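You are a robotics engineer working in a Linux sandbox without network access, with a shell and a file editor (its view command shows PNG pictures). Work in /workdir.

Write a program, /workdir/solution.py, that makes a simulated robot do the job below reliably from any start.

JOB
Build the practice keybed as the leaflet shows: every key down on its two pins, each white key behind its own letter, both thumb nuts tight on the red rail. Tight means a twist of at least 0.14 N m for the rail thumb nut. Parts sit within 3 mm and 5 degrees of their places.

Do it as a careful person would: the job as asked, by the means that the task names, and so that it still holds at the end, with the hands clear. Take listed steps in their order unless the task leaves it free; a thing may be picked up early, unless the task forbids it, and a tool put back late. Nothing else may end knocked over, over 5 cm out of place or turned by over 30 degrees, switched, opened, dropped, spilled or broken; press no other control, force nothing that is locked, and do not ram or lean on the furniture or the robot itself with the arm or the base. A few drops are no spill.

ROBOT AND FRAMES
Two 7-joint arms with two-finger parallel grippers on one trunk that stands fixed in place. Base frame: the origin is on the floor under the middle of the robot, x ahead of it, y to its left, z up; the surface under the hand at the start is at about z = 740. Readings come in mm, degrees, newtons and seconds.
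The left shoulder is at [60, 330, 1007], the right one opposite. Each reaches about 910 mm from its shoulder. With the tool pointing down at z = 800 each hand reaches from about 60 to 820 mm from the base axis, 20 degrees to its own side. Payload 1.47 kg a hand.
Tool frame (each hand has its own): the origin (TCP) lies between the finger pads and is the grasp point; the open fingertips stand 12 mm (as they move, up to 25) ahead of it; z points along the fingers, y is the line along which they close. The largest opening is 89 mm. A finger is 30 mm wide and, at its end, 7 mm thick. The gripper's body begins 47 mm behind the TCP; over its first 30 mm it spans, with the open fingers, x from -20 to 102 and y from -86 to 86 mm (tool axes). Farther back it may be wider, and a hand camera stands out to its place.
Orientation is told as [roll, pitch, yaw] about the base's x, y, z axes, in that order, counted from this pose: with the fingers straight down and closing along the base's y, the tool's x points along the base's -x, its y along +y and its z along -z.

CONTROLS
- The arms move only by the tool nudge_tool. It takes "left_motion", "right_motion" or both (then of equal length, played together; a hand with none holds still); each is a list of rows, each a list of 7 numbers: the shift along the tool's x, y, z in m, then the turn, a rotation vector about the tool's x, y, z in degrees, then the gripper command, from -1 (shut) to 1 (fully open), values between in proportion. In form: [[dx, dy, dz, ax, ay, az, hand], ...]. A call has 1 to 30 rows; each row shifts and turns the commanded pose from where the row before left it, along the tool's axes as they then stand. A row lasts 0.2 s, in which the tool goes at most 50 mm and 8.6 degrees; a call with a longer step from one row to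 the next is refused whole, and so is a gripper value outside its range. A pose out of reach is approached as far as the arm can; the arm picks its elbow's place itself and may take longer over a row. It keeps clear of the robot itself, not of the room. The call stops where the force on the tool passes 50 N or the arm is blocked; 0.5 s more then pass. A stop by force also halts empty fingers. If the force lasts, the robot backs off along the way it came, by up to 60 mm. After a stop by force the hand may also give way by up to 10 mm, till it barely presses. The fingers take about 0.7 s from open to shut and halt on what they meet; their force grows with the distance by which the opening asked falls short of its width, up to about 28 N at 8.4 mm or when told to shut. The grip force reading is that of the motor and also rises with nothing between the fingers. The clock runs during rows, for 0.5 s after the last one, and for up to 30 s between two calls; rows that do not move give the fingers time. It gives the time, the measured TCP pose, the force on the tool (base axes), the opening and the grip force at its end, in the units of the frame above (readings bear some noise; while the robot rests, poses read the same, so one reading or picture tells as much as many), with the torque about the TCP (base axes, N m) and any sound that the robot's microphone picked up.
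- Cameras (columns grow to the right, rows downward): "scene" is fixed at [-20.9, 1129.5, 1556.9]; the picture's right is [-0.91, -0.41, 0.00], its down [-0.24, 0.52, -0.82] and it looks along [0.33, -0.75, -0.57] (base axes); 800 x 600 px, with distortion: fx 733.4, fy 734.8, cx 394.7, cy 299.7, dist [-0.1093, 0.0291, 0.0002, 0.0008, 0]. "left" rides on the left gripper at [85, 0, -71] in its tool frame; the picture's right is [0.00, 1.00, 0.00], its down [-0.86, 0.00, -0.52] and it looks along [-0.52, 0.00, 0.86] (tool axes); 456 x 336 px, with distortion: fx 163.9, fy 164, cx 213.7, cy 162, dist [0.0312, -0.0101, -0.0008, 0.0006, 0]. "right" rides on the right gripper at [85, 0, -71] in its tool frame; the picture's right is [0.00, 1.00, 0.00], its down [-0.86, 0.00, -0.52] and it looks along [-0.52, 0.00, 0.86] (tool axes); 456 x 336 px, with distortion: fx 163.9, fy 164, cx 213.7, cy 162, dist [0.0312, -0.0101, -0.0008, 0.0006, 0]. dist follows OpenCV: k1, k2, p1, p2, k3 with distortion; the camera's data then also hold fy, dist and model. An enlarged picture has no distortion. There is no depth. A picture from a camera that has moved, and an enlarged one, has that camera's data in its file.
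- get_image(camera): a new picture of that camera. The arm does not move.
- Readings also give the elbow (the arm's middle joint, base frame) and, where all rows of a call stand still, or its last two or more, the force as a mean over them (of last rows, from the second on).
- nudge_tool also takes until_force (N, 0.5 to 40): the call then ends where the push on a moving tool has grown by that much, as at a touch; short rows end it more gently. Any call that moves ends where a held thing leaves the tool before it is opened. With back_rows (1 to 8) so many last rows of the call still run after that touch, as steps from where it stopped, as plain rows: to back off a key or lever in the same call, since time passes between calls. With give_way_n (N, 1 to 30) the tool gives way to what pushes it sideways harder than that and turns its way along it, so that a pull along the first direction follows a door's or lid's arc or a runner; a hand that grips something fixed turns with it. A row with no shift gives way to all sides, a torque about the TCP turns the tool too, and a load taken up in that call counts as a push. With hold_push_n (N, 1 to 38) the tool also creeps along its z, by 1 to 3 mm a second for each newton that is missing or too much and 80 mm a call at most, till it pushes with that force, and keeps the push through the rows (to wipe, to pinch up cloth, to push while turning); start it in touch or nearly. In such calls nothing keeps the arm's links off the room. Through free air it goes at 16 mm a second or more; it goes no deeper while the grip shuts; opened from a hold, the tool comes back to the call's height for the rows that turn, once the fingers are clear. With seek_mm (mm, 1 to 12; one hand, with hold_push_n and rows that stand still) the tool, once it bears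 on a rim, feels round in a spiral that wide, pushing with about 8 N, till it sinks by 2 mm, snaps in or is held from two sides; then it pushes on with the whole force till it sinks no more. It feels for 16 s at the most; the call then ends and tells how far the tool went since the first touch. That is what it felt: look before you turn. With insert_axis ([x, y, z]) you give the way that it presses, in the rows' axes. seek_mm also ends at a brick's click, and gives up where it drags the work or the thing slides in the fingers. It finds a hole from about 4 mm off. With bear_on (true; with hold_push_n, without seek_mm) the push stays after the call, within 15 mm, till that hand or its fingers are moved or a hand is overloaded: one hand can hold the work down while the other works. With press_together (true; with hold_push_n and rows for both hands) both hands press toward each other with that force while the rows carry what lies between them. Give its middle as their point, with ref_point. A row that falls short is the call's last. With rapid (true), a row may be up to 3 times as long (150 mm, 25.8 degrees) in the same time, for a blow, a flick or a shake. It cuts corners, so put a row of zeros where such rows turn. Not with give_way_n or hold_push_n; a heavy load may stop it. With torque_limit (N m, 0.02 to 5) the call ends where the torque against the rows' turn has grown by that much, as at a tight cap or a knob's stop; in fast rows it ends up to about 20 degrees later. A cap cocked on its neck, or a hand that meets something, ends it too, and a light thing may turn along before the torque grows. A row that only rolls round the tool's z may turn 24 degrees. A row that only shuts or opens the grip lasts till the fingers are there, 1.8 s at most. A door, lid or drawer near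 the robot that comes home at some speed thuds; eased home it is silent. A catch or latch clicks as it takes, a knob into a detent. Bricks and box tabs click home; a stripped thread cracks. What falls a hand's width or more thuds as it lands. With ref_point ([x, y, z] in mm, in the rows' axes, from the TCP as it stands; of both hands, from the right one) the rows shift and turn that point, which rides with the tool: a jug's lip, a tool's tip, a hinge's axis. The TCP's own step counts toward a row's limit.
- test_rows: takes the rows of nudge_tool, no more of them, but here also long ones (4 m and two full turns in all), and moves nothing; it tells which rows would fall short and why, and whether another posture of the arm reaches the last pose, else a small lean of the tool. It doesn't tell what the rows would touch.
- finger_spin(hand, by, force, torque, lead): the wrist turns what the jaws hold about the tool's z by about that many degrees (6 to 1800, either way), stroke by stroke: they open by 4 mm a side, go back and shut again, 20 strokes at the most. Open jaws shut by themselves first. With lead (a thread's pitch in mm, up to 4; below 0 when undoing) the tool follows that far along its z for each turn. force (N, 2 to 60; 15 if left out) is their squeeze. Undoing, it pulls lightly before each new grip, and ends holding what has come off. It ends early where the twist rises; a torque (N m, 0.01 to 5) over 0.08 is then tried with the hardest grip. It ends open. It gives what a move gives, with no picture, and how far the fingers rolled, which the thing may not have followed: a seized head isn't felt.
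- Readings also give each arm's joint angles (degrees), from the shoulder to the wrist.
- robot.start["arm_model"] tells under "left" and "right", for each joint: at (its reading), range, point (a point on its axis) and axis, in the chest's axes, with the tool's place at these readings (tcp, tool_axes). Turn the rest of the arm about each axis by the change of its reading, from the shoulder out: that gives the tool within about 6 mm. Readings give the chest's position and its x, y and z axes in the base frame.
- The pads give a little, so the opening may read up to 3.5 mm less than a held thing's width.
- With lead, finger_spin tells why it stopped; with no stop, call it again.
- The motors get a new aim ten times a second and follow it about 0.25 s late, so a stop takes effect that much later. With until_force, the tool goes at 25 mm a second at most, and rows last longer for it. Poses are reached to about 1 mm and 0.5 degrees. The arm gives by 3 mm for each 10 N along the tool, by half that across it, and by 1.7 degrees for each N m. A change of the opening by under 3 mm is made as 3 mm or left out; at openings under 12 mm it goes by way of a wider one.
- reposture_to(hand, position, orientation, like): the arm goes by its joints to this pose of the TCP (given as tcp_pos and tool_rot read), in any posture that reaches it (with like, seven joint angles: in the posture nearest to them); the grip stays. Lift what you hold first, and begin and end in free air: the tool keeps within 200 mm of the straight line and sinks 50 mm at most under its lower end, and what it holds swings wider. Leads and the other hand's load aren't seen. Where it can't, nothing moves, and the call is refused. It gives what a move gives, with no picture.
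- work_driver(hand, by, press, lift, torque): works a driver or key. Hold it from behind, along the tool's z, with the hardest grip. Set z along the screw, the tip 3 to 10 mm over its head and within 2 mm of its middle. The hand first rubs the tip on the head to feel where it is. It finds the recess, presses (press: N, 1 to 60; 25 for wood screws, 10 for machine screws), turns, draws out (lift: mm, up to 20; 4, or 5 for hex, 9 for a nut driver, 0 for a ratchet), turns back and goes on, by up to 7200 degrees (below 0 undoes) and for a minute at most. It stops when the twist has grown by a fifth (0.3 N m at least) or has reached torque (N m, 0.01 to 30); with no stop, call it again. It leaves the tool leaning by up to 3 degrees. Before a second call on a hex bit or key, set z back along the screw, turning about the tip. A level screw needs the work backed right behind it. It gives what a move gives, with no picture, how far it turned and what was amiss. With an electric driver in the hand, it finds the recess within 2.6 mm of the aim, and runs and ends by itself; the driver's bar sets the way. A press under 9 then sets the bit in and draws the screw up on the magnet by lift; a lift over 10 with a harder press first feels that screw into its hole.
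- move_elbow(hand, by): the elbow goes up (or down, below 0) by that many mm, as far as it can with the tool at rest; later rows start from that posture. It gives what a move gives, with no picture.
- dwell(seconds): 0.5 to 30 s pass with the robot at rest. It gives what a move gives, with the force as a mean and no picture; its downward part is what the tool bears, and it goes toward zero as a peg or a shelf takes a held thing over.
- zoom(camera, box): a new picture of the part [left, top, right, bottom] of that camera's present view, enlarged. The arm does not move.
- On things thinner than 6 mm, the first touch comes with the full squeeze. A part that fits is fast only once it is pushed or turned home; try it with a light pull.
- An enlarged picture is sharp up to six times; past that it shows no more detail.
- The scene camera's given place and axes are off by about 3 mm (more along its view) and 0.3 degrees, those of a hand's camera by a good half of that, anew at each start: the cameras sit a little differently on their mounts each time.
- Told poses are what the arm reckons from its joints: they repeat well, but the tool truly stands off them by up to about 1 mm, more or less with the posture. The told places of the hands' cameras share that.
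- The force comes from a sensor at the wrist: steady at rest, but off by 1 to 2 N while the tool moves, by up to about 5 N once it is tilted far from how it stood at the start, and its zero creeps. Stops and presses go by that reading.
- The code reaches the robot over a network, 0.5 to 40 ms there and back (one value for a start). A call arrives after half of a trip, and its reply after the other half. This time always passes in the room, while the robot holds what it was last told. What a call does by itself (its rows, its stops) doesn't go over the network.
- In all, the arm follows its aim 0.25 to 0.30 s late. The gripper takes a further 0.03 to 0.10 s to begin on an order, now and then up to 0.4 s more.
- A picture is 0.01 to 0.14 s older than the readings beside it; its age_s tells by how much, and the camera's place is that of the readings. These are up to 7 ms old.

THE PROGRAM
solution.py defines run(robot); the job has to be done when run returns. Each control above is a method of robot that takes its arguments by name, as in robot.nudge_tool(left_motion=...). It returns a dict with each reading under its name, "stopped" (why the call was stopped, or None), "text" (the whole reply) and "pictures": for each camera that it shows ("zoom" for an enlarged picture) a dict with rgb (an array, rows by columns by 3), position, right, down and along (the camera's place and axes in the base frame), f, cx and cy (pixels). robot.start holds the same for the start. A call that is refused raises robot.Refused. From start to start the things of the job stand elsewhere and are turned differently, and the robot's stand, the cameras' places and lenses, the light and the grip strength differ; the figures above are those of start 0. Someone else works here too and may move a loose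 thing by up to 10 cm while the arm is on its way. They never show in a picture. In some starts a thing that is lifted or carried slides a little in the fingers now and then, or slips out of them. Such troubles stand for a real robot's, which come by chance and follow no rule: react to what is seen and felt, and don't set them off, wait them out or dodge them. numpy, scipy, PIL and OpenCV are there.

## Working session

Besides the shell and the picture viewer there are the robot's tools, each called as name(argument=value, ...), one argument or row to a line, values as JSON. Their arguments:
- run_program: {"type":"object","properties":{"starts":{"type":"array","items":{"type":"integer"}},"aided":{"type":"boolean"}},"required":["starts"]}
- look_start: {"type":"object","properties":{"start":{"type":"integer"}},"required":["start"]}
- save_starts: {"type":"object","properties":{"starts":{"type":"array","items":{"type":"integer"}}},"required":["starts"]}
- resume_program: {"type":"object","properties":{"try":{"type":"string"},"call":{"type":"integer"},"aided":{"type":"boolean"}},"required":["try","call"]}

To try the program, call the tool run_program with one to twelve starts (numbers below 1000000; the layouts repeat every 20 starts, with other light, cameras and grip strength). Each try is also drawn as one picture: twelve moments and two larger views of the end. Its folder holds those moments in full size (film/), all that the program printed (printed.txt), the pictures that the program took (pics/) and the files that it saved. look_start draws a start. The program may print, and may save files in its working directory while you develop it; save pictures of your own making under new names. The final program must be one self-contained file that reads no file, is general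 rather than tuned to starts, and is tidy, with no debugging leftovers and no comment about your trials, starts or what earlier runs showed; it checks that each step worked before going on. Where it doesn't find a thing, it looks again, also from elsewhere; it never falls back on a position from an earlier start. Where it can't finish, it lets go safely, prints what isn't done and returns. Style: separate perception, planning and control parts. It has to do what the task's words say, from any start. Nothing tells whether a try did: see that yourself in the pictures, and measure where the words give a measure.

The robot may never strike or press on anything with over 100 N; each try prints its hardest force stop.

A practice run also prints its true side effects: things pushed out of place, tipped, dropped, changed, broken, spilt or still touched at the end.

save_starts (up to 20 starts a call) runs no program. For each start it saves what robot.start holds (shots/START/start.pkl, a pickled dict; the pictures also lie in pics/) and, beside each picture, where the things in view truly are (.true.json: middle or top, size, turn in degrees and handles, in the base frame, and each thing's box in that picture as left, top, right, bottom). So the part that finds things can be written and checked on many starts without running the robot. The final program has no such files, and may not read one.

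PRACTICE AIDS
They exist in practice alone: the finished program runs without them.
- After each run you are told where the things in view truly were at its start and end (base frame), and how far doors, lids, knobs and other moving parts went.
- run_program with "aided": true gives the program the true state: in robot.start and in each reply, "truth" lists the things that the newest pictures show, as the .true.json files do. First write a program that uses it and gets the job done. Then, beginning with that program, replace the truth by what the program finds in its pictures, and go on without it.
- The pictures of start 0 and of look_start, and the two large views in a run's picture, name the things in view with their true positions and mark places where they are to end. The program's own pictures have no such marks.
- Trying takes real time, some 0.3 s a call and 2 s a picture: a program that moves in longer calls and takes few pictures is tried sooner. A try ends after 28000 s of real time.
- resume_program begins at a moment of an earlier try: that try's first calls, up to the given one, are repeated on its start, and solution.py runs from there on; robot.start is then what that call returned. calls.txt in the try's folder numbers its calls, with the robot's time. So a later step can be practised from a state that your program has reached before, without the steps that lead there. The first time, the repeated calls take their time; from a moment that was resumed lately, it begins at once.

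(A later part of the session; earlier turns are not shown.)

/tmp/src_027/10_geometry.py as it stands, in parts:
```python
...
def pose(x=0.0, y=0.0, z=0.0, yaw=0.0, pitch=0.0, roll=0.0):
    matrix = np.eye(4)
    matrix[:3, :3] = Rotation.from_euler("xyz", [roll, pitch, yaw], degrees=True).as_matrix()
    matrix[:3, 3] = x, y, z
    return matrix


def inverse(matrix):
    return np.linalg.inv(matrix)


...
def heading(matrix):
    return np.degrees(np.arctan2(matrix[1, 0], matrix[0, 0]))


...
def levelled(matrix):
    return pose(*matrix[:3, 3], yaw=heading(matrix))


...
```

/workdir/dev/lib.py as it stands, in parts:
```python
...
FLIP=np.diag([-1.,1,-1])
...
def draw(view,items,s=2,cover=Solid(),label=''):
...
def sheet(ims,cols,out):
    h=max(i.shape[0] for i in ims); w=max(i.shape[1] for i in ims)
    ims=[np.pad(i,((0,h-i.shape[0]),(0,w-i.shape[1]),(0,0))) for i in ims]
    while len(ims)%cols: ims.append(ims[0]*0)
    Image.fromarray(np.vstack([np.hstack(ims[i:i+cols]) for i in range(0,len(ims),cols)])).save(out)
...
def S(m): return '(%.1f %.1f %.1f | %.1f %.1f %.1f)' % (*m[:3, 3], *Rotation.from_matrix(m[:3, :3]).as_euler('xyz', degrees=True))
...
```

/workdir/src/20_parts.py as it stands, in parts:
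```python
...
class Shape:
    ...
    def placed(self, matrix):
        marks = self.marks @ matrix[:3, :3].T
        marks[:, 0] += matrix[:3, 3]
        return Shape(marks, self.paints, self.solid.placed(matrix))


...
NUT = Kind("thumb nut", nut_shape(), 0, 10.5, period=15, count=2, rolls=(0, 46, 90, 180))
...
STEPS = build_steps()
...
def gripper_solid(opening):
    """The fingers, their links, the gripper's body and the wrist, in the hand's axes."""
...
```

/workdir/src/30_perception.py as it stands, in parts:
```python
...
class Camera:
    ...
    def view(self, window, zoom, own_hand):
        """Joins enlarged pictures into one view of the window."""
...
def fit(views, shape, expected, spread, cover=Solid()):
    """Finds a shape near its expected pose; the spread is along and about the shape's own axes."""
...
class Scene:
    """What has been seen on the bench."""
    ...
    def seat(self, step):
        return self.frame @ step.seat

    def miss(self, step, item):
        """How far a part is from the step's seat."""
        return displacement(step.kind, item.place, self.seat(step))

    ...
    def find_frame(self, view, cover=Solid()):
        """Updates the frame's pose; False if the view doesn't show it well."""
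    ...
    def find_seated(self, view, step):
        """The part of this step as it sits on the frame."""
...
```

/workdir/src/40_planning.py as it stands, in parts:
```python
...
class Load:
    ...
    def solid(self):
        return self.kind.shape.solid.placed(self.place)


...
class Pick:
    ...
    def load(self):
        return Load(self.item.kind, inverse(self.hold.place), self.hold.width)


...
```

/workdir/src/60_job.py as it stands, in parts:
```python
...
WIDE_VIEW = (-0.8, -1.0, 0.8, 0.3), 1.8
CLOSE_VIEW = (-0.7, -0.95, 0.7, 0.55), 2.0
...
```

```bash
cd /workdir; cat src/40_planning.py src/50_control.py
```

```text
# ======================================================================================
# Planning
# ======================================================================================

SIDES = {"left": 1, "right": -1}
SHOULDER_X, SHOULDER_Y, REACH = 60.0, 330.0, 705.0
LOOK_GAP, HOVER_GAP, TRAVEL_GAP, LEAFLET_GAP = 34.0, 5.0, 9.0, 10.0
GIVER_X, TAKER_X = 32.0, -28.0    # where along a part the two hands hold it when it is handed over


def wrap(degrees):
    return (degrees + 180) % 360 - 180


def from_shoulder(side, place):
    """The distance and the bearing of a pose from that arm's shoulder."""
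    x, y = place[0, 3] - SHOULDER_X, place[1, 3] - SIDES[side] * SHOULDER_Y
    return np.hypot(x, y), np.degrees(np.arctan2(y, x))


def wound_yaw(side, place, winding=120.0):
    """The hand's yaw counted through full turns; a wrist winds outward from -45 to 315 degrees."""
    middle = from_shoulder(side, place)[1] + SIDES[side] * winding
    return middle + wrap(heading(place) - middle)


def strain(side, place):
    """A cost for poses near the end of the arm's reach or of the wrist's turn."""
    reach, bearing = from_shoulder(side, place)
    winding = SIDES[side] * (wound_yaw(side, place) - bearing)
    if reach > REACH or winding < -50:
        return np.inf
    return max(0, reach - 620) / 15 + max(0, -25 - winding) / 3


def effort(side, first, second):
    """About the seconds that a hand needs from one pose to another."""
    return distance(first, second) / 230 + abs(wound_yaw(side, second) - wound_yaw(side, first)) / 40


def parking(side):
    return pose(300, 450 * SIDES[side], 1080, yaw=25 * SIDES[side])


def stations(scene):
    """Hand poses from which the bench can be searched: first the three that cover the mat."""
    x, y = (460, 130) if scene.frame is None else scene.frame[:2, 3]
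    offsets = [(-60, 0, 240), (-50, 280, 330), (-50, -280, 330), (-110, 300, 230), (-110, -300, 230),
               (40, 400, 300), (40, -400, 300), (-60, 560, 330), (-60, -560, 330), (-160, 0, 330)]
    return [pose(x + dx, y + dy, scene.level + dz) for dx, dy, dz in offsets]


def station_over(place, level, height):
    return pose(place[0, 3] + (160 - height) / 2, place[1, 3], level + height)


def second_station(place, level, eye):
    """A close station that sees a place from another side than the eye does, so that its height shows."""
    aside = (place[1, 3] - eye[1]) * 210 / (eye[2] - level)
    return shifted(station_over(place, level, 140), y=np.copysign(max(0, 60 - abs(aside)), aside))


def aimed(side, station):
    """The station, drawn within the arm's easy reach and turned within its wrist's range."""
    reach, bearing = from_shoulder(side, station)
    shoulder = np.array([SHOULDER_X, SIDES[side] * SHOULDER_Y])
    x, y = shoulder + (station[:2, 3] - shoulder) * np.clip(reach, 260, 620) / reach
    return pose(x, y, station[2, 3], yaw=SIDES[side] * max(0, SIDES[side] * bearing - 28))


def legs(start, end, turn):
    """Waypoints from start to end that turn about the vertical by that much, a quarter at a time."""
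    count = int(abs(turn) // 90) + 1
    path = []
    for share in np.arange(1, count) / count:
        path.append(pose(yaw=share * turn) @ start)
        path[-1][:3, 3] = (1 - share) * start[:3, 3] + share * end[:3, 3]
    return path + [end]


def subdivide(start, end, stride, turn):
    """Poses from start to end, both included, at most that far apart."""
    twist = twist_between(start, end)
    count = int(max(np.linalg.norm(twist[:3]) / stride, np.linalg.norm(twist[3:]) / turn)) + 1
    return [start @ twist_pose(twist * i / count) for i in range(count + 1)]


@dataclass(eq=False)
class Load:
    """A part in a hand."""
    kind: Kind
    place: np.ndarray    # the part's pose in the hand's axes
    width: float

    @property
    def solid(self):
        return self.kind.shape.solid.placed(self.place)


@dataclass(eq=False)
class Pick:
    """Which hand takes which part, and how."""
    side: str
    item: Item
    hold: Hold
    seat: np.ndarray = None   # in the frame's axes, if the part goes straight there
    onward: Hold = None       # the other hand's grip, if the part is handed over to be turned up
    lean: float = 0.0         # of the hand when it lets go, if the part is tipped over to be turned up
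    opening: float = 0.0

    @property
    def grip(self):
        return self.item.place @ self.hold.place

    @property
    def load(self):
        return Load(self.item.kind, inverse(self.hold.place), self.hold.width)


def best_first(ranked):
    return [choice for cost, choice in sorted(ranked, key=lambda pair: pair[0]) if cost < np.inf]


def handover(side, load):
    """The other hand's grip that turns a held part a quarter toward upright, or None."""
    kind = load.kind
    roll = Item(kind, inverse(pose(yaw=heading(load.place))) @ load.place, 0).roll
    for turned in (roll + 90, roll - 90):
        hold = kind.hold(turned % 360, TAKER_X, heading(load.place), shallow=True)
        leans = (load.place @ hold.place)[1, 2]
        if leans * SIDES[side] < -0.5 and (roll == 180 or turned % kind.period == 0):
            return hold
    return None


class Planner:
    """Chooses hands, grips and ways that keep clear of what the scene holds."""

    def __init__(self, scene):
        self.scene = scene

    def raised(self, place, body):
        """The pose, lifted until the body is above everything on the mat."""
        standing = self.scene.standing()
        top = standing.points()[:, 2].max() if len(standing.poses) else self.scene.level + STUD_TOP
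        lowest = carry(place, body.points())[:, 2].min()
        return shifted(place, z=max(0, top + TRAVEL_GAP - lowest))

    def drawn_in(self, side, body):
        """A pose over the mat and near the shoulder, where the arm can swing its elbow either way."""
        return self.raised(pose(380, 150 * SIDES[side], self.scene.level + 110), body)

    def route(self, side, start, goal, body, yaw=None):
        """Waypoints up, across and down that pass the leaflet, or None."""
        turn = wound_yaw(side, goal) - (wound_yaw(side, start) if yaw is None else yaw)
        up, over = self.raised(start, body), self.raised(goal, body)
        front = np.inf if self.scene.frame is None else self.scene.frame[0, 3] - 40
        up_front, over_front = (shifted(p, x=min(0, front - p[0, 3])) for p in (up, over))
        up_high, over_high = (at_height(p, max(p[2, 3], self.scene.level + 345)) for p in (up, over))
        points = body.points(step=25)
        for before, after in (([up], [over]), ([up, up_front], [over]), ([up], [over_front, over]),
                              ([up, up_front], [over_front, over]), ([up_high], [over_high, over])):
            path = before + legs(before[-1], after[0], turn) + after[1:]
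            gaps = [self.scene.leaflet.gap(carry(place, points))
                    for a, b in pairwise(path) for place in subdivide(a, b, 25, 12)]
            if min(gaps) >= min(LEAFLET_GAP, gaps[0] - 1):
                return path + [goal]
        return None

    def clearance(self, place, opening, without=None):
        """The room round the hand at this pose."""
        hand, standing = hand_solid(opening).placed(place), self.scene.standing(without)
        return min(hand.gap(standing.points(step=7)), self.scene.leaflet.gap(hand.points(step=25)) - 5)

    def set_opening(self, pick):
        """Opens the fingers as widely as there is room for; False if there is none."""
        ground = carry(pick.item.place, pick.item.kind.points)[:, 2].min()
        for play in (18, 12, 7, 4):
            pick.opening = pick.hold.width + play
            lowest = carry(pick.grip, hand_solid(pick.opening).points())[:, 2].min()
            if lowest > ground and self.clearance(pick.grip, pick.opening, pick.item) > 0.5:
                return True
        return False

    def hover(self, step, seat):
        """The part's pose just above its pins."""
        return self.scene.frame @ pose(z=step.lead + HOVER_GAP) @ seat

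    def descent(self, step, load, hand):
        """How far the hand may go down: till its load is seated, or its fingers have no more room."""
        above = inverse(self.scene.frame) @ hand
        tips = carry(above, gripper_solid(load.width).points())[:, 2].min()
        return min(self.scene.height(step, hand @ load.place) + 1, tips - step.floor)

    def direct_picks(self, step, places):
        """The picks that lead straight to the step's seat, the best first."""
        kind, ranked = step.kind, []
        upright = [item for item in self.scene.next_items(kind)
                   if item.roll == 0 and not self.scene.is_on_stud(item)]
        for side, item, turn, seat, shallow in product(
                SIDES, upright, kind.alike(pose()), kind.alike(step.seat), (False, True)):
            hold = kind.hold(shallow=shallow)
            pick = Pick(side, item, Hold(turn @ hold.place, hold.width), seat @ inverse(turn))
            target = self.scene.frame @ seat @ hold.place
            if abs(heading(seat)) < 100:
                cost = (effort(side, places[side], pick.grip) + 2 * effort(side, pick.grip, target)
                        + strain(side, pick.grip) + strain(side, target) + abs(heading(seat)) / 15
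                        + 20 * max(0, 0.8 - item.trust) + 15 * shallow)
                ranked.append((cost, pick))
        return best_first(ranked)

    def relay_picks(self, items):
        """The picks by which one of the parts can be laid down elsewhere or turned up, the best first."""
        ranked = []
        for side, item, x, shallow in product(SIDES, items, range(-72, 73, 8), (False, True)):
            kind = item.kind
            if abs(x) > (0 if self.scene.is_on_stud(item) else kind.length / 2 - 2):
                continue
            holds = [kind.hold(item.roll, x, yaw, shallow) for yaw in (0, 180)]
            if kind is NUT and item.roll % 180 == 0:
                holds = [Hold(turn @ holds[0].place, holds[0].width) for turn in kind.alike(pose())]
            for hold in holds:
                pick = Pick(side, item, hold)
                if item.roll and x >= GIVER_X:
                    pick.onward = handover(side, pick.load)
                cost = (effort(side, parking(side), pick.grip) + strain(side, pick.grip)
                        + abs(heading(hold.place)) / 60 + (x / 18) ** 2 + 20 * (1 - item.trust)
                        + 3 * shallow - 40 * (pick.onward is not None))
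                ranked.append((cost, pick))
        return best_first(ranked)

    def tipping_picks(self, items):
        """The picks that take a fallen nut by its rim, at the corner of the fingertips that will dip."""
        ranked = []
        for side, item in product(SIDES, items):
            fallen, axis = tilt(item.place), item.place[:3, 2]
            if item.kind is not NUT or fallen < 30:
                continue
            x, y, z = carry(item.place, (0, 0, NUT_HEIGHT - 5))
            tips = max(z - 5, carry(item.place, NUT.points)[:, 2].min() + 2)
            for yaw in range(0, 360, 30) if fallen > 150 else [np.degrees(np.arctan2(-axis[1], -axis[0]))]:
                grip = pose(x, y, tips + FINGERTIP, yaw=yaw) @ pose(x=-7)
                pick = Pick(side, item, Hold(inverse(item.place) @ grip, NUT.length), lean=min(fallen, 72))
                ranked.append((effort(side, parking(side), grip) + strain(side, grip), pick))
        return best_first(ranked)

    def free_places(self, length):
        """Places on the mat, along or across the frame, where there is room for something that long."""
        cell, frame = 4, levelled(self.scene.frame)
        standing = self.scene.standing() + self.scene.leaflet
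        grid = np.stack(np.meshgrid(range(-200, 160, cell), range(-440, 440, cell), 8, indexing="ij"), -1)
        room = np.array([standing.gaps(row) * (self.scene.mat.find_simplex(row[:, :2]) >= 0)
                         for row in carry(frame, grid[:, :, 0])])
        for axis, yaw in enumerate((0, 90)):
            lane = minimum_filter1d(room, max(1, int((length - 20) / cell)), axis)
            while lane.max() > 21:
                i, j = np.unravel_index(lane.argmax(), lane.shape)
                place = frame @ pose(*grid[i, j, 0, :2], yaw=yaw)
                yield from (place @ pose(y=y) for y in ((0,) if lane[i, j] > 35 else (0, -3, 3)))
                cv2.circle(lane, (int(j), int(i)), 15, 0, -1)

    def tippings(self, side, load, lean):
        """Poses just over the mat, and well inside it, for a leaning hand; the best first."""
        body, ranked = hand_solid(load.width) + load.solid, []
        low = pose(x=-50, z=3 - carry(pose(pitch=lean), body.points())[:, 2].min(), pitch=lean)
        for spot, turn in product(self.free_places(200), (0, 180)):
            hand = spot @ pose(yaw=turn) @ low
            wrist = hand @ pose(z=230)
            if strain(side, hand) < np.inf and self.clearance(hand, load.width + 20) > 10:
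                ranked.append((abs(from_shoulder(side, wrist)[0] - 380) / 3
                               + distance(hand, self.scene.frame @ pose(y=230 * SIDES[side])), hand))
        return best_first(ranked)

    def set_downs(self, side, load, step):
        """Poses on the mat for a held part, the best for its step first."""
        kind, seat, ranked = load.kind, self.scene.seat(step), []
        roll = Item(kind, load.place, 0).roll
        rest, hold = kind.resting(roll), kind.hold(roll, shallow=True)
        for spot, turn in product(self.free_places(kind.length), (0, 180)):
            lying = spot @ pose(yaw=turn)
            hand = lying @ rest @ inverse(load.place)
            onward = min(strain(other, grip) + strain(other, seat) + effort(other, grip, seat)
                         for other in SIDES for grip in kind.alike(lying))
            cost = strain(side, hand) + effort(side, parking(side), hand) / 2 + min(onward, 60)
            if cost < np.inf:
                room = min(self.clearance(hand, load.width + 8),
                           self.clearance(lying @ rest @ hold.place, hold.width + 8))
                if room > 0.5:
                    ranked.append((cost + 2 * max(0, 8 - room), lying @ rest))
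        return best_first(ranked)


# ======================================================================================
# Control
# ======================================================================================

class Mishap(Exception):
    """Something did not go as planned; the step may be tried again."""


class Hand:
    """One arm with its gripper and its camera. Paths are lists of poses in the base frame."""

    TO_TOOL = np.array([-0.001, 0.001, -0.001, -1, 1, -1])
    POSTURE = [70, -35, -40, 122, -22, 84, -139]
    SPINS = 16

    def __init__(self, robot, side):
        self.robot, self.side, self.camera = robot, side, Camera(robot, side)
        self.asked, self.load = FULL_OPENING, None
        self._note(robot.start)

    def _note(self, reply):
        self.place = pose(*reply[f"{self.side}_tcp_pos"], *reply[f"{self.side}_tool_rot"][::-1])
        self.opening = reply[f"{self.side}_gripper_width"]
        self.joints = reply[f"{self.side}_joint angles"]

    @property
    def yaw(self):
        return wound_yaw(self.side, self.place, self.joints[6] + 160)

    @property
    def body(self):
        """The solid of the hand and its load, in the hand's axes."""
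        return hand_solid(self.opening) + (self.load.solid if self.load else Solid())

    @property
    def burden(self):
        """The solid of its load, in the base frame."""
        return self.load.solid.placed(self.place) if self.load else Solid()

    def view(self, window, zoom):
        return self.camera.view(window, zoom, gripper_solid(self.opening).placed(self.place))

    def _rows(self, path, stride, turn, pause):
        twists = []
        for start, end in pairwise([self.place, *path]):
            if distance(start, end) > 0.02 or angle(start, end) > 0.02:
                twists += [twist_between(a, b) for a, b in pairwise(subdivide(start, end, stride, turn))]
                twists += [np.zeros(6)] * pause
        grip = 2 * self.asked / FULL_OPENING - 1
        return [[*map(float, twist * self.TO_TOOL), grip] for twist in twists + [np.zeros(6)]]

    def can_follow(self, path):
        rows = self._rows(path, 1000, 100, pause=0)[:30]
        try:
            return "fall short" not in self.robot.test_rows(**{f"{self.side}_motion": rows})["text"]
        except self.robot.Refused:
            return False

    def _play(self, rows, **options):
        """Plays the rows; gives why they were stopped, or None."""
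        stopped = None
        while rows and not stopped:
            reply = self.robot.nudge_tool(**{f"{self.side}_motion": rows[:30]}, **options)
            self._note(reply)
            rows, stopped = rows[30:], reply["stopped"]
            if self.load and self.opening < self.load.width - 5:
                self.load = None
                raise Mishap("the part slipped out of the fingers")
        return stopped

    def move(self, *path, stride=46.0, pause=1):
        stopped = self._play(self._rows(path, stride, 8.0, pause))
        if stopped or distance(self.place, path[-1]) > 5:
            raise Mishap(f"the {self.side} hand did not get there: {stopped or 'it fell short'}")

    def settle(self, goal):
        """Repeats small corrections, against the play of the joints, till the load is plumb over the goal."""
        corners = self.load.solid.points()
        for tolerance in np.linspace(0.4, 0.8, 10):
            aside = (carry(goal, corners) - carry(self.place, corners))[:, :2]
            if np.linalg.norm(aside, axis=1).max() < tolerance:
                return
            self.move(self.place @ twist_pose(0.6 * twist_between(self.place, goal)), pause=0)

    def probe(self, goal, force=5.0, stride=2.5):
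        """Goes gently toward the goal until it touches; gives the distance that is left."""
        touched = self._play(self._rows([goal], stride, 1.0, pause=0), until_force=force)
        return distance(self.place, goal) if touched else 0.0

    def lift(self, by):
        """Goes straight up, slowly at first."""
        self.move(*(shifted(self.place, z=z) for z in (3, 8, 16, by)), pause=0)

    def set_fingers(self, opening):
        self.asked = float(np.clip(opening, 0, FULL_OPENING))
        self._play(self._rows([], 1, 1, pause=0))

    def grasp(self, load):
        self.set_fingers(0)
        if abs(self.opening - load.width) > 4:
            self.set_fingers(max(self.opening, load.width) + 8)
            raise Mishap(f"the fingers did not close on the {load.kind.name}")
        self.load = load

    def release(self, play=5.0):
        width, self.load = self.load.width, None
        self.set_fingers(width + play)

    def take_working_posture(self):
        """Brings an arm that starts with its elbow the other way round into the usual posture."""
        if self.joints[0] < 0 or self.joints[6] > 0:
            home = parking(self.side)
            self._note(self.robot.reposture_to(
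                hand=self.side, position=home[:3, 3].tolist(),
                orientation=[0, 0, float(heading(home))], like=self.POSTURE))

    def _spin(self, direction, torque):
        """Turns a nut along its thread for a while; gives the turns, and whether the torque was reached."""
        self.load = None
        reply = self.robot.finger_spin(hand=self.side, by=1200 * direction, lead=THREAD_PITCH * direction,
                                       torque=torque)
        self._note(reply)
        self.asked = self.opening
        return abs(reply["fingers rolled"]) / 360, "torque asked for" in (reply["stopped"] or "")

    def tighten(self, torque):
        """Spins the held nut down and lets go; False unless it runs its whole thread and gets tight."""
        lowest, run = self.place[2, 3] - THREAD_LENGTH + 2, 0.0
        for _ in range(self.SPINS):
            turns, tight = self._spin(1, torque)
            run += turns * THREAD_PITCH
            if tight or run > 2.5 * THREAD_LENGTH:
                break
            self.move(at_height(self.place, max(self.place[2, 3], lowest)))
        return tight and run > THREAD_LENGTH - 1.5

    def unscrew(self, torque):
        """Spins the held nut up its stud until it comes off in the fingers."""
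        load, run = self.load, 0.0
        for _ in range(self.SPINS):
            run += self._spin(-1, torque)[0] * THREAD_PITCH
            if self.opening < load.width + 4 or run > THREAD_LENGTH + 2:
                return self.grasp(load)
        raise Mishap(f"the {load.kind.name} does not come off its stud")
```

```bash
cd /workdir/runs; for s in 20 33 39 36; do echo == $s; cat 030_start$s/printed.txt; ls 030_start$s; ls 030_start$s/pics | wc -l; done; sed -n 465,490p 030_start20/calls.txt | cut -c1-260
```

```text
== 20
right thumb nut: the part slipped out of the fingers
right thumb nut: the thumb nut does not lie as was thought
right thumb nut: the right thumb nut is not down on its seat
right thumb nut: the fingers did not close on the thumb nut
right thumb nut: the part slipped out of the fingers
right thumb nut: the right thumb nut is not down on its seat
right thumb nut: the part slipped out of the fingers
right thumb nut: no hand gets at the thumb nut
right thumb nut: no hand gets at the thumb nut
Stopped: the right thumb nut could not be fitted
Not done: right thumb nut
calls.txt
film
film.png
pics
printed.txt
solution.py
478
== 33
low C key: the part slipped out of the fingers
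right thumb nut: the right thumb nut is not down on its seat
right thumb nut: the right thumb nut is not down on its seat
right thumb nut: the fingers did not close on the thumb nut
The keybed is built.
calls.txt
film
film.png
pics
printed.txt
solution.py
386
== 39
D key: the D key is no longer where it was
F key: the part slipped out of the fingers
left thumb nut: the left thumb nut is not down on its seat
right thumb nut: the right thumb nut is not down on its seat
right thumb nut: the right thumb nut is not down on its seat
right thumb nut: the right thumb nut is not down on its seat
right thumb nut: the right thumb nut is not down on its seat
right thumb nut: the right thumb nut is not down on its seat
right thumb nut: the right thumb nut is not down on its seat
Stopped: the right thumb nut could not be fitted
Not done: right thumb nut
calls.txt
film
film.png
pics
printed.txt
solution.py
494
== 36
F key: the F key is no longer where it was
F sharp: the part slipped out of the fingers
A sharp: the fingers did not close on the sharp
A sharp: the fingers did not close on the sharp
A sharp: the fingers did not close on the sharp
A sharp: the fingers did not close on the sharp
A sharp: the fingers did not close on the sharp
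A sharp: the fingers did not close on the sharp
Stopped: the A sharp could not be fitted
Not done: A sharp, left cheek block, right cheek block, rail, left thumb nut, right thumb nut
calls.txt
film
film.png
pics
printed.txt
solution.py
414
465 506.1 s zoom
466 508.5 s nudge_tool
467 509.6 s nudge_tool
468 509.7 s zoom
469 509.8 s zoom
470 511.4 s nudge_tool
471 513.1 s nudge_tool
472 574.3 s finger_spin
473 575.1 s nudge_tool
474 644.7 s finger_spin
475 645.5 s nudge_tool
476 678.2 s finger_spin
477 679.8 s nudge_tool
478 679.9 s zoom
479 680.0 s zoom
480 681.3 s test_rows
481 681.4 s test_rows
482 685.8 s nudge_tool
483 685.9 s zoom
484 685.9 s zoom
485 687.7 s nudge_tool
486 689.7 s nudge_tool
487 690.9 s nudge_tool
488 692.5 s nudge_tool
489 692.6 s test_rows
490 693.9 s nudge_tool
```

```bash
cd /workdir; cat dev/lib.py dev/debug.py dev/mk.sh; cat /tmp/ed.py
```

```text
import pickle,glob,sys,time,os
for f in sorted(glob.glob('/workdir/src/[1-6]*.py')): exec(compile(open(f).read(),f,'exec'))
from PIL import Image
np.set_printoptions(suppress=True,linewidth=170,precision=2)
FLIP=np.diag([-1.,1,-1])
def old_view(m):
    p,R,w=m['tool']; H=np.eye(4); H[:3,:3]=R@FLIP; H[:3,3]=p
    return View(m['rgb'],m['valid'],m['position'],np.array([m['right'],m['down'],m['along']]),m['f'],np.array([m['cx'],m['cy']]),hand_solid(w).placed(H),colour_cast(m['rgb']))
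def draw(view,items,s=2,cover=Solid(),label=''):
    im=cv2.resize(view.rgb.astype(np.uint8),None,fx=s,fy=s,interpolation=cv2.INTER_CUBIC)
    for it in items:
        shape,place,txt=it[:3]; cov=it[3] if len(it)>3 else cover
        m=shape.placed(place).marks; P=m[:,0]
        ok=((m[:,2]*unit(view.eye-P)).sum(1)>.12)&view.shows(P)
        ok[ok]=~(view.own_hand+cov+shape.solid.placed(place)).hides(view.eye,P[ok]+.1*m[ok,2]) if ok.any() else False
        for u,v in view.project(P[ok]): cv2.circle(im,(int((u+.5)*s),int((v+.5)*s)),1 if s>1.6 else 0,(0,255,0),-1)
        u,v=np.clip(view.project(place[:3,3]),0,1e4); cv2.putText(im,txt,(int(u*s)+8,int(v*s)),0,.45,(255,0,255),1,cv2.LINE_AA)
    cv2.putText(im,label,(4,14),0,.5,(255,255,0),1,cv2.LINE_AA)
    return im
def sheet(ims,cols,out):
    h=max(i.shape[0] for i in ims); w=max(i.shape[1] for i in ims)
    ims=[np.pad(i,((0,h-i.shape[0]),(0,w-i.shape[1]),(0,0))) for i in ims]
    while len(ims)%cols: ims.append(ims[0]*0)
    Image.fromarray(np.vstack([np.hstack(ims[i:i+cols]) for i in range(0,len(ims),cols)])).save(out)
def load_view(run,n):
    im=cv2.imread('/workdir/runs/%s/v/%03d.png'%(run,n),cv2.IMREAD_UNCHANGED); m=pickle.load(open('/workdir/runs/%s/v/%03d.pkl'%(run,n),'rb'))
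    v=View(im[...,2::-1],im[...,3]>0,m['eye'],m['axes'],m['focal'],m['centre'],Solid(*m['own']),m['cast']); v.valid=(im[...,3]>0).astype(np.uint8); return v
def P(s):
    a=[float(x) for x in s.strip('()').replace('|','').split()]; return pose(*a[:3],a[5],a[4],a[3])
def S(m): return '(%.1f %.1f %.1f | %.1f %.1f %.1f)' % (*m[:3, 3], *Rotation.from_matrix(m[:3, :3]).as_euler('xyz', degrees=True))
def crop(view,im,pts,s,pad=20):
    u=view.project(pts); a=np.maximum(0,(u.min(0)-pad)*s).astype(int); b=((u.max(0)+pad)*s).astype(int); return im[a[1]:b[1],a[0]:b[0]]


# ---------------- development only ----------------
import time as _time, pickle as _pickle, os as _os, traceback as _tb
np.set_printoptions(suppress=True, linewidth=170, precision=2)
_LOG = open('log.txt', 'w'); _S = {'t': 0, 'n': 0, 'truth': None}
def _log(*a): print('%6.1f' % _S['t'], *a, file=_LOG, flush=True)
def _p(m): return '(%.1f %.1f %.1f | %.1f %.1f %.1f)' % (*m[:3, 3], *Rotation.from_matrix(m[:3, :3]).as_euler('xyz', degrees=True))
def _wrap(owner, name, after=None, before=None):
    old = owner[name] if isinstance(owner, dict) else getattr(owner, name)
    def new(*a, **k):
        if before: before(*a, **k)
        r = old(*a, **k)
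        if after: after(r, *a, **k)
        return r
    owner.__setitem__(name, new) if isinstance(owner, dict) else setattr(owner, name, new)
class _Spy:
    def __init__(s, r): s._r = r; s.start = r.start; s.Refused = r.Refused; s.calls = 0
    def __getattr__(s, n):
        f = getattr(s._r, n)
        def g(**k):
            t = _time.time(); r = f(**k); s.calls += 1; c = _S.setdefault('T', {}).setdefault(n, [0, 0]); c[0] += 1; c[1] += round(_time.time() - t, 2)
            if 'time' in r: _S['t'] = r['time']
            if r.get('truth'): _S['truth'] = r['truth']
            extra = [l for l in r['text'].split('\n') if not l.startswith(('left_', 'right_', 'time', 'chest', 'truth', 'left joints', 'right joints'))]
            if n != 'zoom' and extra and extra != ['every row is in reach'] and 'changed by as much' not in extra[0]: _log('  #%d' % s.calls, n, str(extra)[:420])
            _S['calls'] = s.calls; _S['last'] = r
            return r
        return g
def _saveview(v, cam, *a):
    _S['n'] += 1; v.n = _S['n']; _os.makedirs('v', exist_ok=True)
    cv2.imwrite('v/%03d.png' % v.n, np.dstack([v.rgb[..., ::-1], v.valid * 255]).round().astype(np.uint8))
    _pickle.dump(dict(eye=v.eye, axes=v.axes, focal=v.focal, centre=v.centre, own=(v.own_hand.poses, v.own_hand.halves), cast=cam.cast), open('v/%03d.pkl' % v.n, 'wb'))
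_wrap(Camera, 'view', _saveview)
_wrap(Camera, 'calibrate', lambda r, c, h: _log('calib', c.side, r, c.offset))
_wrap(Scene, 'find_frame', lambda r, s, v, *a: _log(' v%d frame' % v.n, r, _p(s.frame) if r else '', 'q%.2f s%.2f' % _S['fit']))
_wrap(Scene, 'find_leaflet', lambda r, s, v: _log('leaflet', _p(inverse(s.frame) @ s.leaflet.poses[0]), 'q%.2f s%.2f' % _S['fit']))
_wrap(Scene, 'strays', lambda r, s, v, *k: _log(' v%s strays' % [x.n for x in v], '; '.join('%.2f %s' % (i.trust, _p(i.place)) for i in r)))
def _fp(r, s, v, kinds, anyhow=False):
    if kinds: _log(' v%d parts' % v.n, anyhow, '; '.join('%s %.2f %s' % (i.kind.name, i.trust, _p(i.place)) for i in s.loose if i.kind in kinds and (len(kinds) < 5 or i.trust < .8)), 'missing', [k.name for k in s.missing()])
_wrap(Scene, 'find_parts', _fp)
_wrap(Scene, 'refresh', lambda r, s, v, i, **k: _log(' v%d item' % v.n, r, '%.2f' % i.trust, _p(i.place), 'from', _S['was']), lambda s, v, i, **k: _S.update(was=_p(i.place)))
_wrap(Scene, 'find_seated', lambda r, s, v, st: _log(' v%d seated' % v.n, '%.2f' % r.trust, _p(inverse(s.frame @ st.seat) @ r.place), 'd%.1f' % displacement(st.kind, r.place, s.frame @ st.seat)))
_wrap(globals(), 'fit', lambda r, *a, **k: _S.update(fit=(r.quality, r.shown)))
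_wrap(globals(), 'find_held', lambda r, v, k, h, e: _log(' v%d held' % v.n, '%.2f' % r.quality, _p(r.place), 'diff', _p(inverse(e) @ r.place)))
_wrap(Hand, 'probe', lambda r, h, g, *a, **k: _log(' probe left %.1f' % r, _p(h.place), _S['last'][h.side + '_contact_force'], '#%d' % _S['calls']))
_wrap(Hand, 'grasp', lambda r, h, l: _log(' grasp %.1f of %.1f' % (h.opening, l.width), _S['last'][h.side + '_contact_force'], '#%d' % _S['calls']))
_wrap(Builder, 'advance', None, lambda b, st: _log('== %s  (call %d, real %.0f)' % (st.name, _S['calls'], _time.time() - _S['t0'])))
_wrap(Builder, 'choose_pick', lambda r, b, st: _log(' pick', r.side, 'direct' if r.seat is not None else 'HANDOVER' if r.onward else 'TIP%d' % r.lean if r.lean else 'RELAY', _p(r.grip), 'open %.0f' % r.opening))
_wrap(Mishap, '__init__', lambda r, m, *a: _log('MISHAP', *a, '#%d' % _S.get('calls', 0)))
_run = run
def run(robot):
    _S['t0'] = _time.time(); spy = _Spy(robot)
    if DONE:
        _wrap(Builder, 'prepare', lambda r, b: b.scene.built.extend(STEPS[:DONE]))
    if STOP < len(STEPS): del STEPS[STOP:]
    _run(spy)
    _log('end, real %.0f' % (_time.time() - _S['t0']), {k: (n, round(t)) for k, (n, t) in _S['T'].items()})
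_wrap(Hand, 'settle', lambda r, h, g: _log(' settled in %d' % (_S['calls'] - _S['c0']), twist_between(g, h.place)), lambda h, g: _S.update(c0=_S['calls']))
#!/bin/bash
# mk.sh [DONE [STOP [extra]]] : development build;  mk.sh final : the plain program
cd /workdir
if [ "$1" = final ]; then cat src/[1-6]*.py > solution.py; else
( cat src/[1-6]*.py; echo "DONE, STOP = ${1:-0}, ${2:-99}"; cat dev/debug.py; [ -n "$3" ] && cat "$3" ) > solution.py; fi
python3 -c "import sys; sys.dont_write_bytecode=True; import solution"
def edit(p,*pairs):
    s=open(p).read()
    for a,b in pairs:
        assert s.count(a)==1,(p,a,s.count(a))
        s=s.replace(a,b)
    open(p,'w').write(s)
```

```bash
cd /workdir/runs; ls 030_start39/pics | head -8;  ls 030_start39/pics | tail -8; cat 030_start39/pics/$(ls 030_start39/pics | grep json | tail -1); echo; grep -c zoom 030_start39/calls.txt; sed -n 515,545p 030_start39/calls.txt
```

```text
000_left.json
000_left.png
000_right.json
000_right.png
000_scene.json
000_scene.png
002_zoom.json
002_zoom.png
901_zoom.json
901_zoom.png
902_zoom.json
902_zoom.png
906_zoom.json
906_zoom.png
907_zoom.json
907_zoom.png
{"position": [513.0, -60.6, 965.5], "right": [-0.084, 0.9963, -0.0204], "down": [0.8801, 0.0837, 0.4674], "along": [0.4673, 0.0213, -0.8838], "f": 328.4, "cx": 227.7, "cy": 147.1, "age_s": 0.086}
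244
515 595.2 s zoom
516 595.3 s zoom
517 597.0 s nudge_tool
518 597.1 s zoom
519 597.2 s zoom
520 599.0 s nudge_tool
521 600.0 s nudge_tool
522 600.9 s nudge_tool
523 601.9 s nudge_tool
524 603.7 s nudge_tool
525 671.6 s finger_spin
526 672.8 s nudge_tool
527 741.1 s finger_spin
528 742.3 s nudge_tool
529 761.1 s finger_spin
530 762.6 s nudge_tool
531 762.7 s zoom
532 762.8 s zoom
533 764.0 s test_rows
534 764.0 s test_rows
535 768.8 s nudge_tool
536 768.9 s zoom
537 769.0 s zoom
538 770.9 s nudge_tool
539 772.9 s nudge_tool
540 774.1 s nudge_tool
541 839.6 s finger_spin
542 910.4 s finger_spin
543 940.2 s finger_spin
544 941.0 s nudge_tool
545 942.6 s nudge_tool
```

```bash
mkdir -p /tmp/w && cd /workdir && cat > dev/rv.py <<'E'
exec(open('/workdir/dev/lib.py').read())
import json
def zooms(run):
    calls=[l.split() for l in open(f'/workdir/runs/{run}/calls.txt')]
    z=[int(c[0]) for c in calls if c[-1]=='zoom']
    f=sorted(glob.glob(f'/workdir/runs/{run}/pics/*_zoom.png'),key=lambda p:int(os.path.basename(p).split('_')[0]))
    assert len(z)==len(f),(len(z),len(f))
    return dict(zip(z,f))
def pic(f):
    m=json.load(open(f[:-3]+'json')); m['rgb']=np.array(Image.open(f).convert('RGB')); return m
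class FakeCam(Camera):
    def __init__(s,pics,lens):
        s.pics=pics; s.cast=None; s.offset=np.zeros(3); s.size=np.array([456,336.]); s.focal=lens['f']; s.middle=np.array([lens['cx'],lens['cy']])
    def _tiles(s,*a): return s.pics
def hand_of(p):
    # tool axes from the camera's
    R=np.array([p['right'],p['down'],p['along']]); T=np.array([[0,1,0],[-.857,0,-.515],[-.515,0,.857]])
    U,_,V=np.linalg.svd(R.T@T); Rt=U@V
    H=np.eye(4); H[:3,:3]=Rt@FLIP; H[:3,3]=np.array(p['position'])-Rt@[85,0,-71]; return H
def rebuild(run,calls,win=None,opening=28,cast=None,offset=None):
    Z=zooms(run); ps=[pic(Z[c]) for c in calls]; lens=json.load(open(f'/workdir/runs/{run}/pics/000_left.json'))
    c=FakeCam(ps,lens); c.cast=cast; H=hand_of(ps[0])
    if offset is not None: c.offset=offset
    v=c.view(*(win or CLOSE_VIEW),gripper_solid(opening).placed(H)); v.H=H; v.cast=c.cast; return v
def groups(run):
    Z=sorted(zooms(run)); g=[]
    for z in Z:
        if g and g[-1][-1]==z-1: g[-1].append(z)
        else: g.append([z])
    return g
E
cat > /tmp/a1.py <<'E'
exec(open('/workdir/dev/rv.py').read())
ims=[]
for run in ['030_start20','030_start33','030_start39']:
    calls=[l.split() for l in open(f'/workdir/runs/{run}/calls.txt')]
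    seq=[c[-1] for c in calls]
    for i in range(len(seq)-3):
        if seq[i]=='finger_spin' and seq[i+1]=='nudge_tool' and seq[i+2]=='zoom':
            n=int(calls[i+2][0]); v=rebuild(run,[n,n+1]); print(run,n,S(v.H))
            ims.append(draw(v,[],1,label=f'{run} {n} yaw {heading(v.H):.0f}'))
print(ims[0].shape)
sheet(ims[:12],4,'/tmp/w/a.png')
E
python3 /tmp/a1.py
```

```text
030_start20 478 (481.5 183.5 899.6 | -0.0 0.6 -110.5)
030_start20 575 (479.4 -34.0 895.9 | -0.9 0.1 -161.2)
030_start20 664 (476.7 -37.3 893.2 | -1.3 0.2 -148.0)
030_start33 483 (482.0 133.3 894.5 | -0.4 -1.0 -162.8)
030_start33 511 (479.8 -84.7 893.2 | 0.0 0.3 -161.9)
030_start33 556 (479.3 -85.5 894.3 | -0.9 0.1 -166.7)
030_start33 616 (477.2 -87.8 894.5 | -0.0 0.6 122.4)
030_start39 531 (572.3 164.9 894.5 | 0.4 1.0 147.4)
030_start39 576 (573.1 164.3 896.1 | 0.6 -0.4 23.7)
030_start39 615 (594.1 -51.6 893.8 | -0.2 0.4 -154.9)
030_start39 659 (594.2 -52.1 895.6 | -0.6 -0.2 -152.8)
030_start39 700 (594.4 -53.7 894.1 | -0.2 -1.0 -157.2)
030_start39 741 (593.7 -54.0 893.7 | -0.1 -0.8 -155.0)
030_start39 787 (591.5 -55.5 893.6 | 0.3 0.8 -156.8)
030_start39 832 (591.1 -56.2 891.0 | 0.1 0.7 -140.7)
(491, 458, 3)
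```

View /tmp/w/a.png

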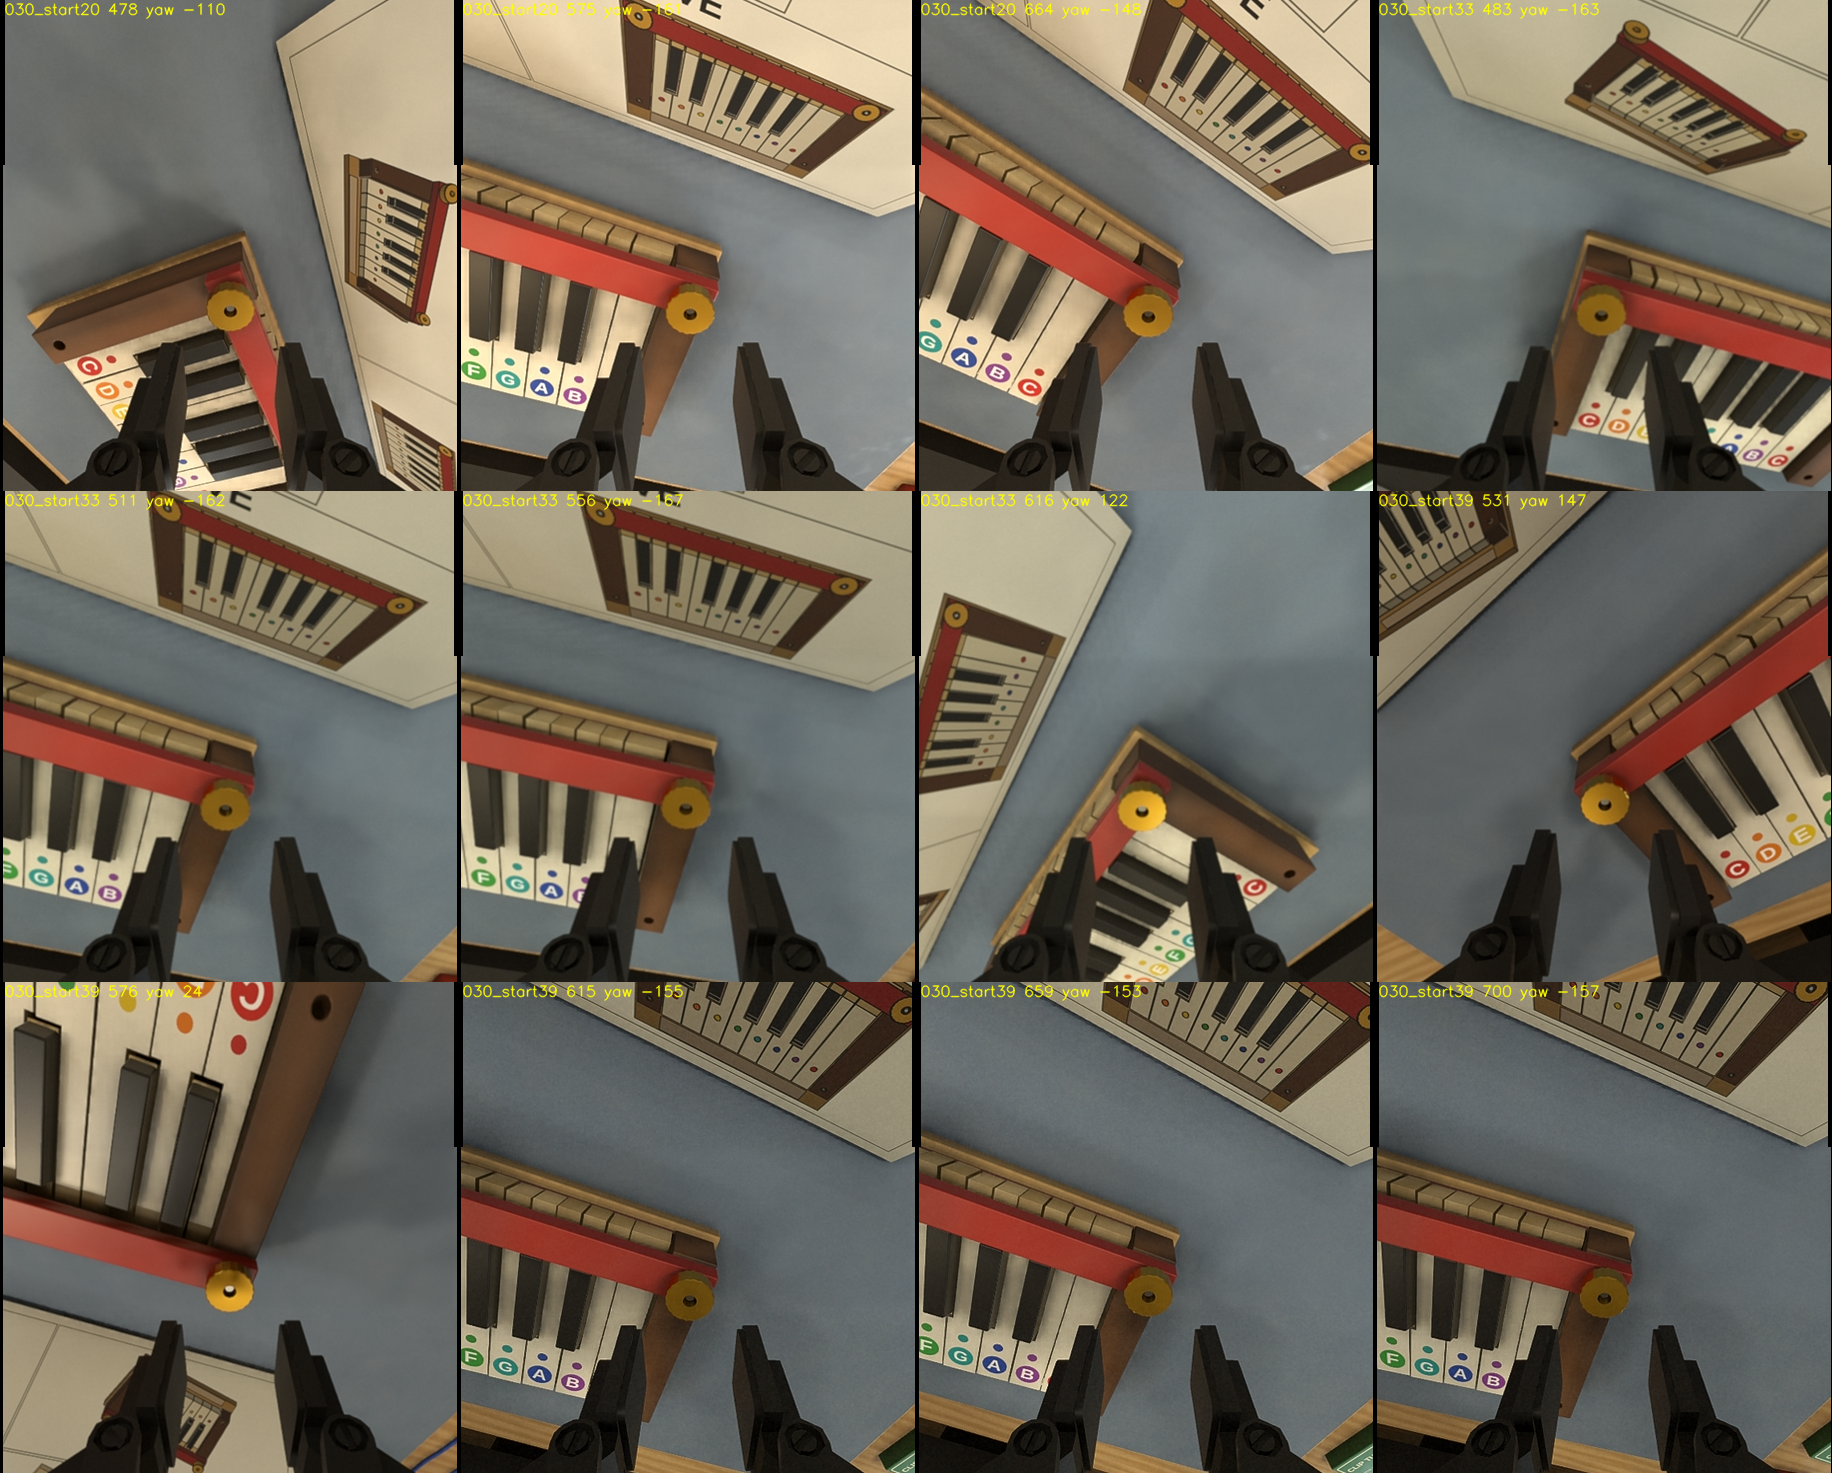

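```bash
cd /workdir && cat > /tmp/a2.py <<'E'
exec(open('/workdir/dev/rv.py').read())
ims=[]
cases=[('030_start20',478,16),('030_start20',575,17),('030_start20',664,17),('030_start33',483,16),('030_start33',511,17),('030_start33',556,17),('030_start33',616,17),('030_start39',531,16),('030_start39',576,16),('030_start39',615,17),('030_start39',659,17),('030_start39',832,17)]
for run,n,k in cases:
    G=[g for g in groups(run) if len(g)==2]
    prev=[g for g in G if g[1]<n][-1]
    sc=Scene(); sc.built=STEPS[:k]; step=STEPS[k]
    v0=rebuild(run,prev,opening=23)
    g=v0.H@pose(z=0); sc.frame=pose(g[0,3]-68.5,g[1,3]-step.seat[1,3],752)
    best=max((fit([v0],sc.assembly,pose(*g[:2,3],752,yaw=y)@pose(-68.5,-step.seat[1,3]),(4,4,2,.2,.2,2)) for y in range(-12,13,3)),key=lambda f:f.quality)
    sc.frame=best.place; sc.find_frame(v0); f0=sc.frame
    v=rebuild(run,[n,n+1],opening=31,cast=v0.cast)
    cover=NUT.shape.solid.placed(sc.seat(step))
    ff=fit([v],sc.assembly,levelled(sc.frame),(2,2,2,.2,.2,.7),cover)
    ok=sc.find_frame(v,cover)
    seen=sc.find_seated(v,step)
    print(run,n,'yaw %.0f'%heading(v.H),'prev q%.2f'%best.quality,S(f0),'now',ok,'q%.2f s%.2f'%(ff.quality,ff.shown),S(inverse(f0)@sc.frame),'nut %.2f'%seen.trust,S(inverse(sc.seat(step))@seen.place),'miss %.1f'%sc.miss(step,seen))
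    im=draw(v,[(sc.assembly,sc.frame,''),(NUT.shape,seen.place,'')],2,label=f'{run} {n}')
    ims.append(im[380:860,150:760])
sheet(ims,3,'/tmp/w/a.png')
E
python3 /tmp/a2.py
```

```text
030_start20 478 yaw -110 prev q0.77 (411.9 76.1 753.0 | 0.2 0.1 0.4) now True q0.67 s0.95 (2.9 0.4 0.9 | -0.2 -0.1 -0.3) nut 0.88 (-0.2 1.1 2.6 | -2.0 0.5 -0.0) miss 3.4
030_start20 575 yaw -161 prev q0.89 (411.3 76.3 753.1 | -0.1 0.1 -0.1) now True q0.79 s0.57 (1.1 -1.3 -0.7 | 0.1 0.0 -0.1) nut 0.95 (1.6 0.6 4.1 | -1.0 2.4 -0.0) miss 5.1
030_start20 664 yaw -148 prev q0.89 (410.1 74.1 752.8 | -0.1 0.2 -0.9) now True q0.74 s0.50 (1.5 -0.7 -0.4 | -0.0 -0.1 -0.1) nut 0.94 (1.3 0.9 3.8 | -1.4 2.4 -0.0) miss 4.9
030_start33 483 yaw -163 prev q0.84 (412.7 23.7 754.7 | -0.1 0.0 -0.1) now True q0.71 s0.89 (-0.1 3.6 -1.1 | 0.1 -0.0 -0.1) nut 0.88 (0.5 -0.3 0.0 | 0.0 0.0 -0.0) miss 0.6
030_start33 511 yaw -162 prev q0.86 (414.0 24.1 753.1 | -0.0 0.1 -0.4) now True q0.79 s0.54 (-2.0 2.8 0.2 | 0.1 0.1 -0.2) nut 0.91 (1.9 0.6 4.0 | -0.9 3.3 -0.0) miss 5.5
030_start33 556 yaw -167 prev q0.88 (413.5 22.8 753.1 | -0.1 0.1 -0.7) now True q0.80 s0.58 (-1.4 3.3 -0.1 | 0.1 0.0 -0.0) nut 0.87 (1.7 0.2 3.7 | -0.7 2.6 -0.0) miss 4.8
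030_start33 616 yaw 122 prev q0.78 (412.6 21.3 753.0 | -0.1 -0.1 -1.6) now True q0.69 s0.92 (1.4 2.5 0.0 | -0.1 0.1 -0.3) nut 0.89 (-0.3 -0.0 0.1 | 0.0 0.0 -0.0) miss 0.3
030_start39 531 yaw 147 prev q0.82 (513.5 47.7 751.1 | 0.2 -0.0 6.0) now True q0.77 s0.49 (3.4 -0.7 0.2 | -0.3 0.3 0.1) nut 0.88 (1.2 -0.7 3.3 | 2.0 0.6 0.0) miss 4.1
030_start39 576 yaw 24 prev q0.81 (514.3 49.2 751.2 | 0.2 0.0 6.2) now True q0.80 s0.43 (-0.5 -0.4 0.2 | -0.1 0.0 -0.1) nut 0.85 (-0.3 -0.0 0.0 | 0.0 -0.0 -0.0) miss 0.3
030_start39 615 yaw -155 prev q0.83 (515.8 50.1 751.8 | 0.0 0.1 5.9) now True q0.83 s0.56 (-1.8 -1.5 -1.0 | -0.1 0.1 -0.1) nut 0.88 (1.8 0.5 4.2 | -0.8 3.1 -0.0) miss 5.4
030_start39 659 yaw -153 prev q0.84 (515.4 49.9 751.9 | 0.0 0.1 5.8) now True q0.81 s0.56 (-1.2 -1.6 -1.6 | -0.1 0.1 0.1) nut 0.88 (2.0 0.6 4.5 | -0.8 2.7 -0.0) miss 5.8
030_start39 832 yaw -141 prev q0.84 (514.9 47.4 751.2 | 0.1 -0.1 4.9) now True q0.79 s0.48 (-1.5 -1.8 -0.5 | -0.2 0.2 -0.0) nut 0.90 (1.5 0.7 3.8 | -1.2 2.9 -0.0) miss 5.0
```

```bash
cd /workdir && cat > /tmp/a3.py <<'E'
exec(open('/workdir/dev/rv.py').read())
run=sys.argv[1]; lo=int(sys.argv[2]); hi=int(sys.argv[3])
ims=[]
for g in groups(run):
    if lo<=g[0]<=hi:
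        v=rebuild(run,g,win=CLOSE_VIEW if len(g)==2 else WIDE_VIEW); print(g,S(v.H),v.rgb.shape)
        ims.append(draw(v,[],0.8,label=f'{g[0]}'))
sheet(ims,5,'/tmp/w/a.png')
E
wc -l runs/030_start36/calls.txt; python3 - <<'E'
exec(open('/workdir/dev/rv.py').read())
print([g[0] for g in groups('030_start36')])
E
```

```text
565 runs/030_start36/calls.txt
[2, 4, 8, 14, 20, 27, 35, 43, 46, 53, 59, 67, 70, 76, 82, 90, 93, 102, 107, 112, 120, 128, 131, 139, 144, 152, 155, 161, 166, 174, 177, 182, 187, 195, 198, 205, 210, 218, 221, 227, 232, 240, 243, 251, 256, 264, 267, 276, 281, 291, 297, 304, 312, 315, 323, 331, 336, 344, 347, 353, 358, 366, 372, 379, 393, 401, 407, 414, 428, 436, 442, 449, 463, 471, 477, 484, 498, 506, 512, 519, 533, 541, 547, 554]
```

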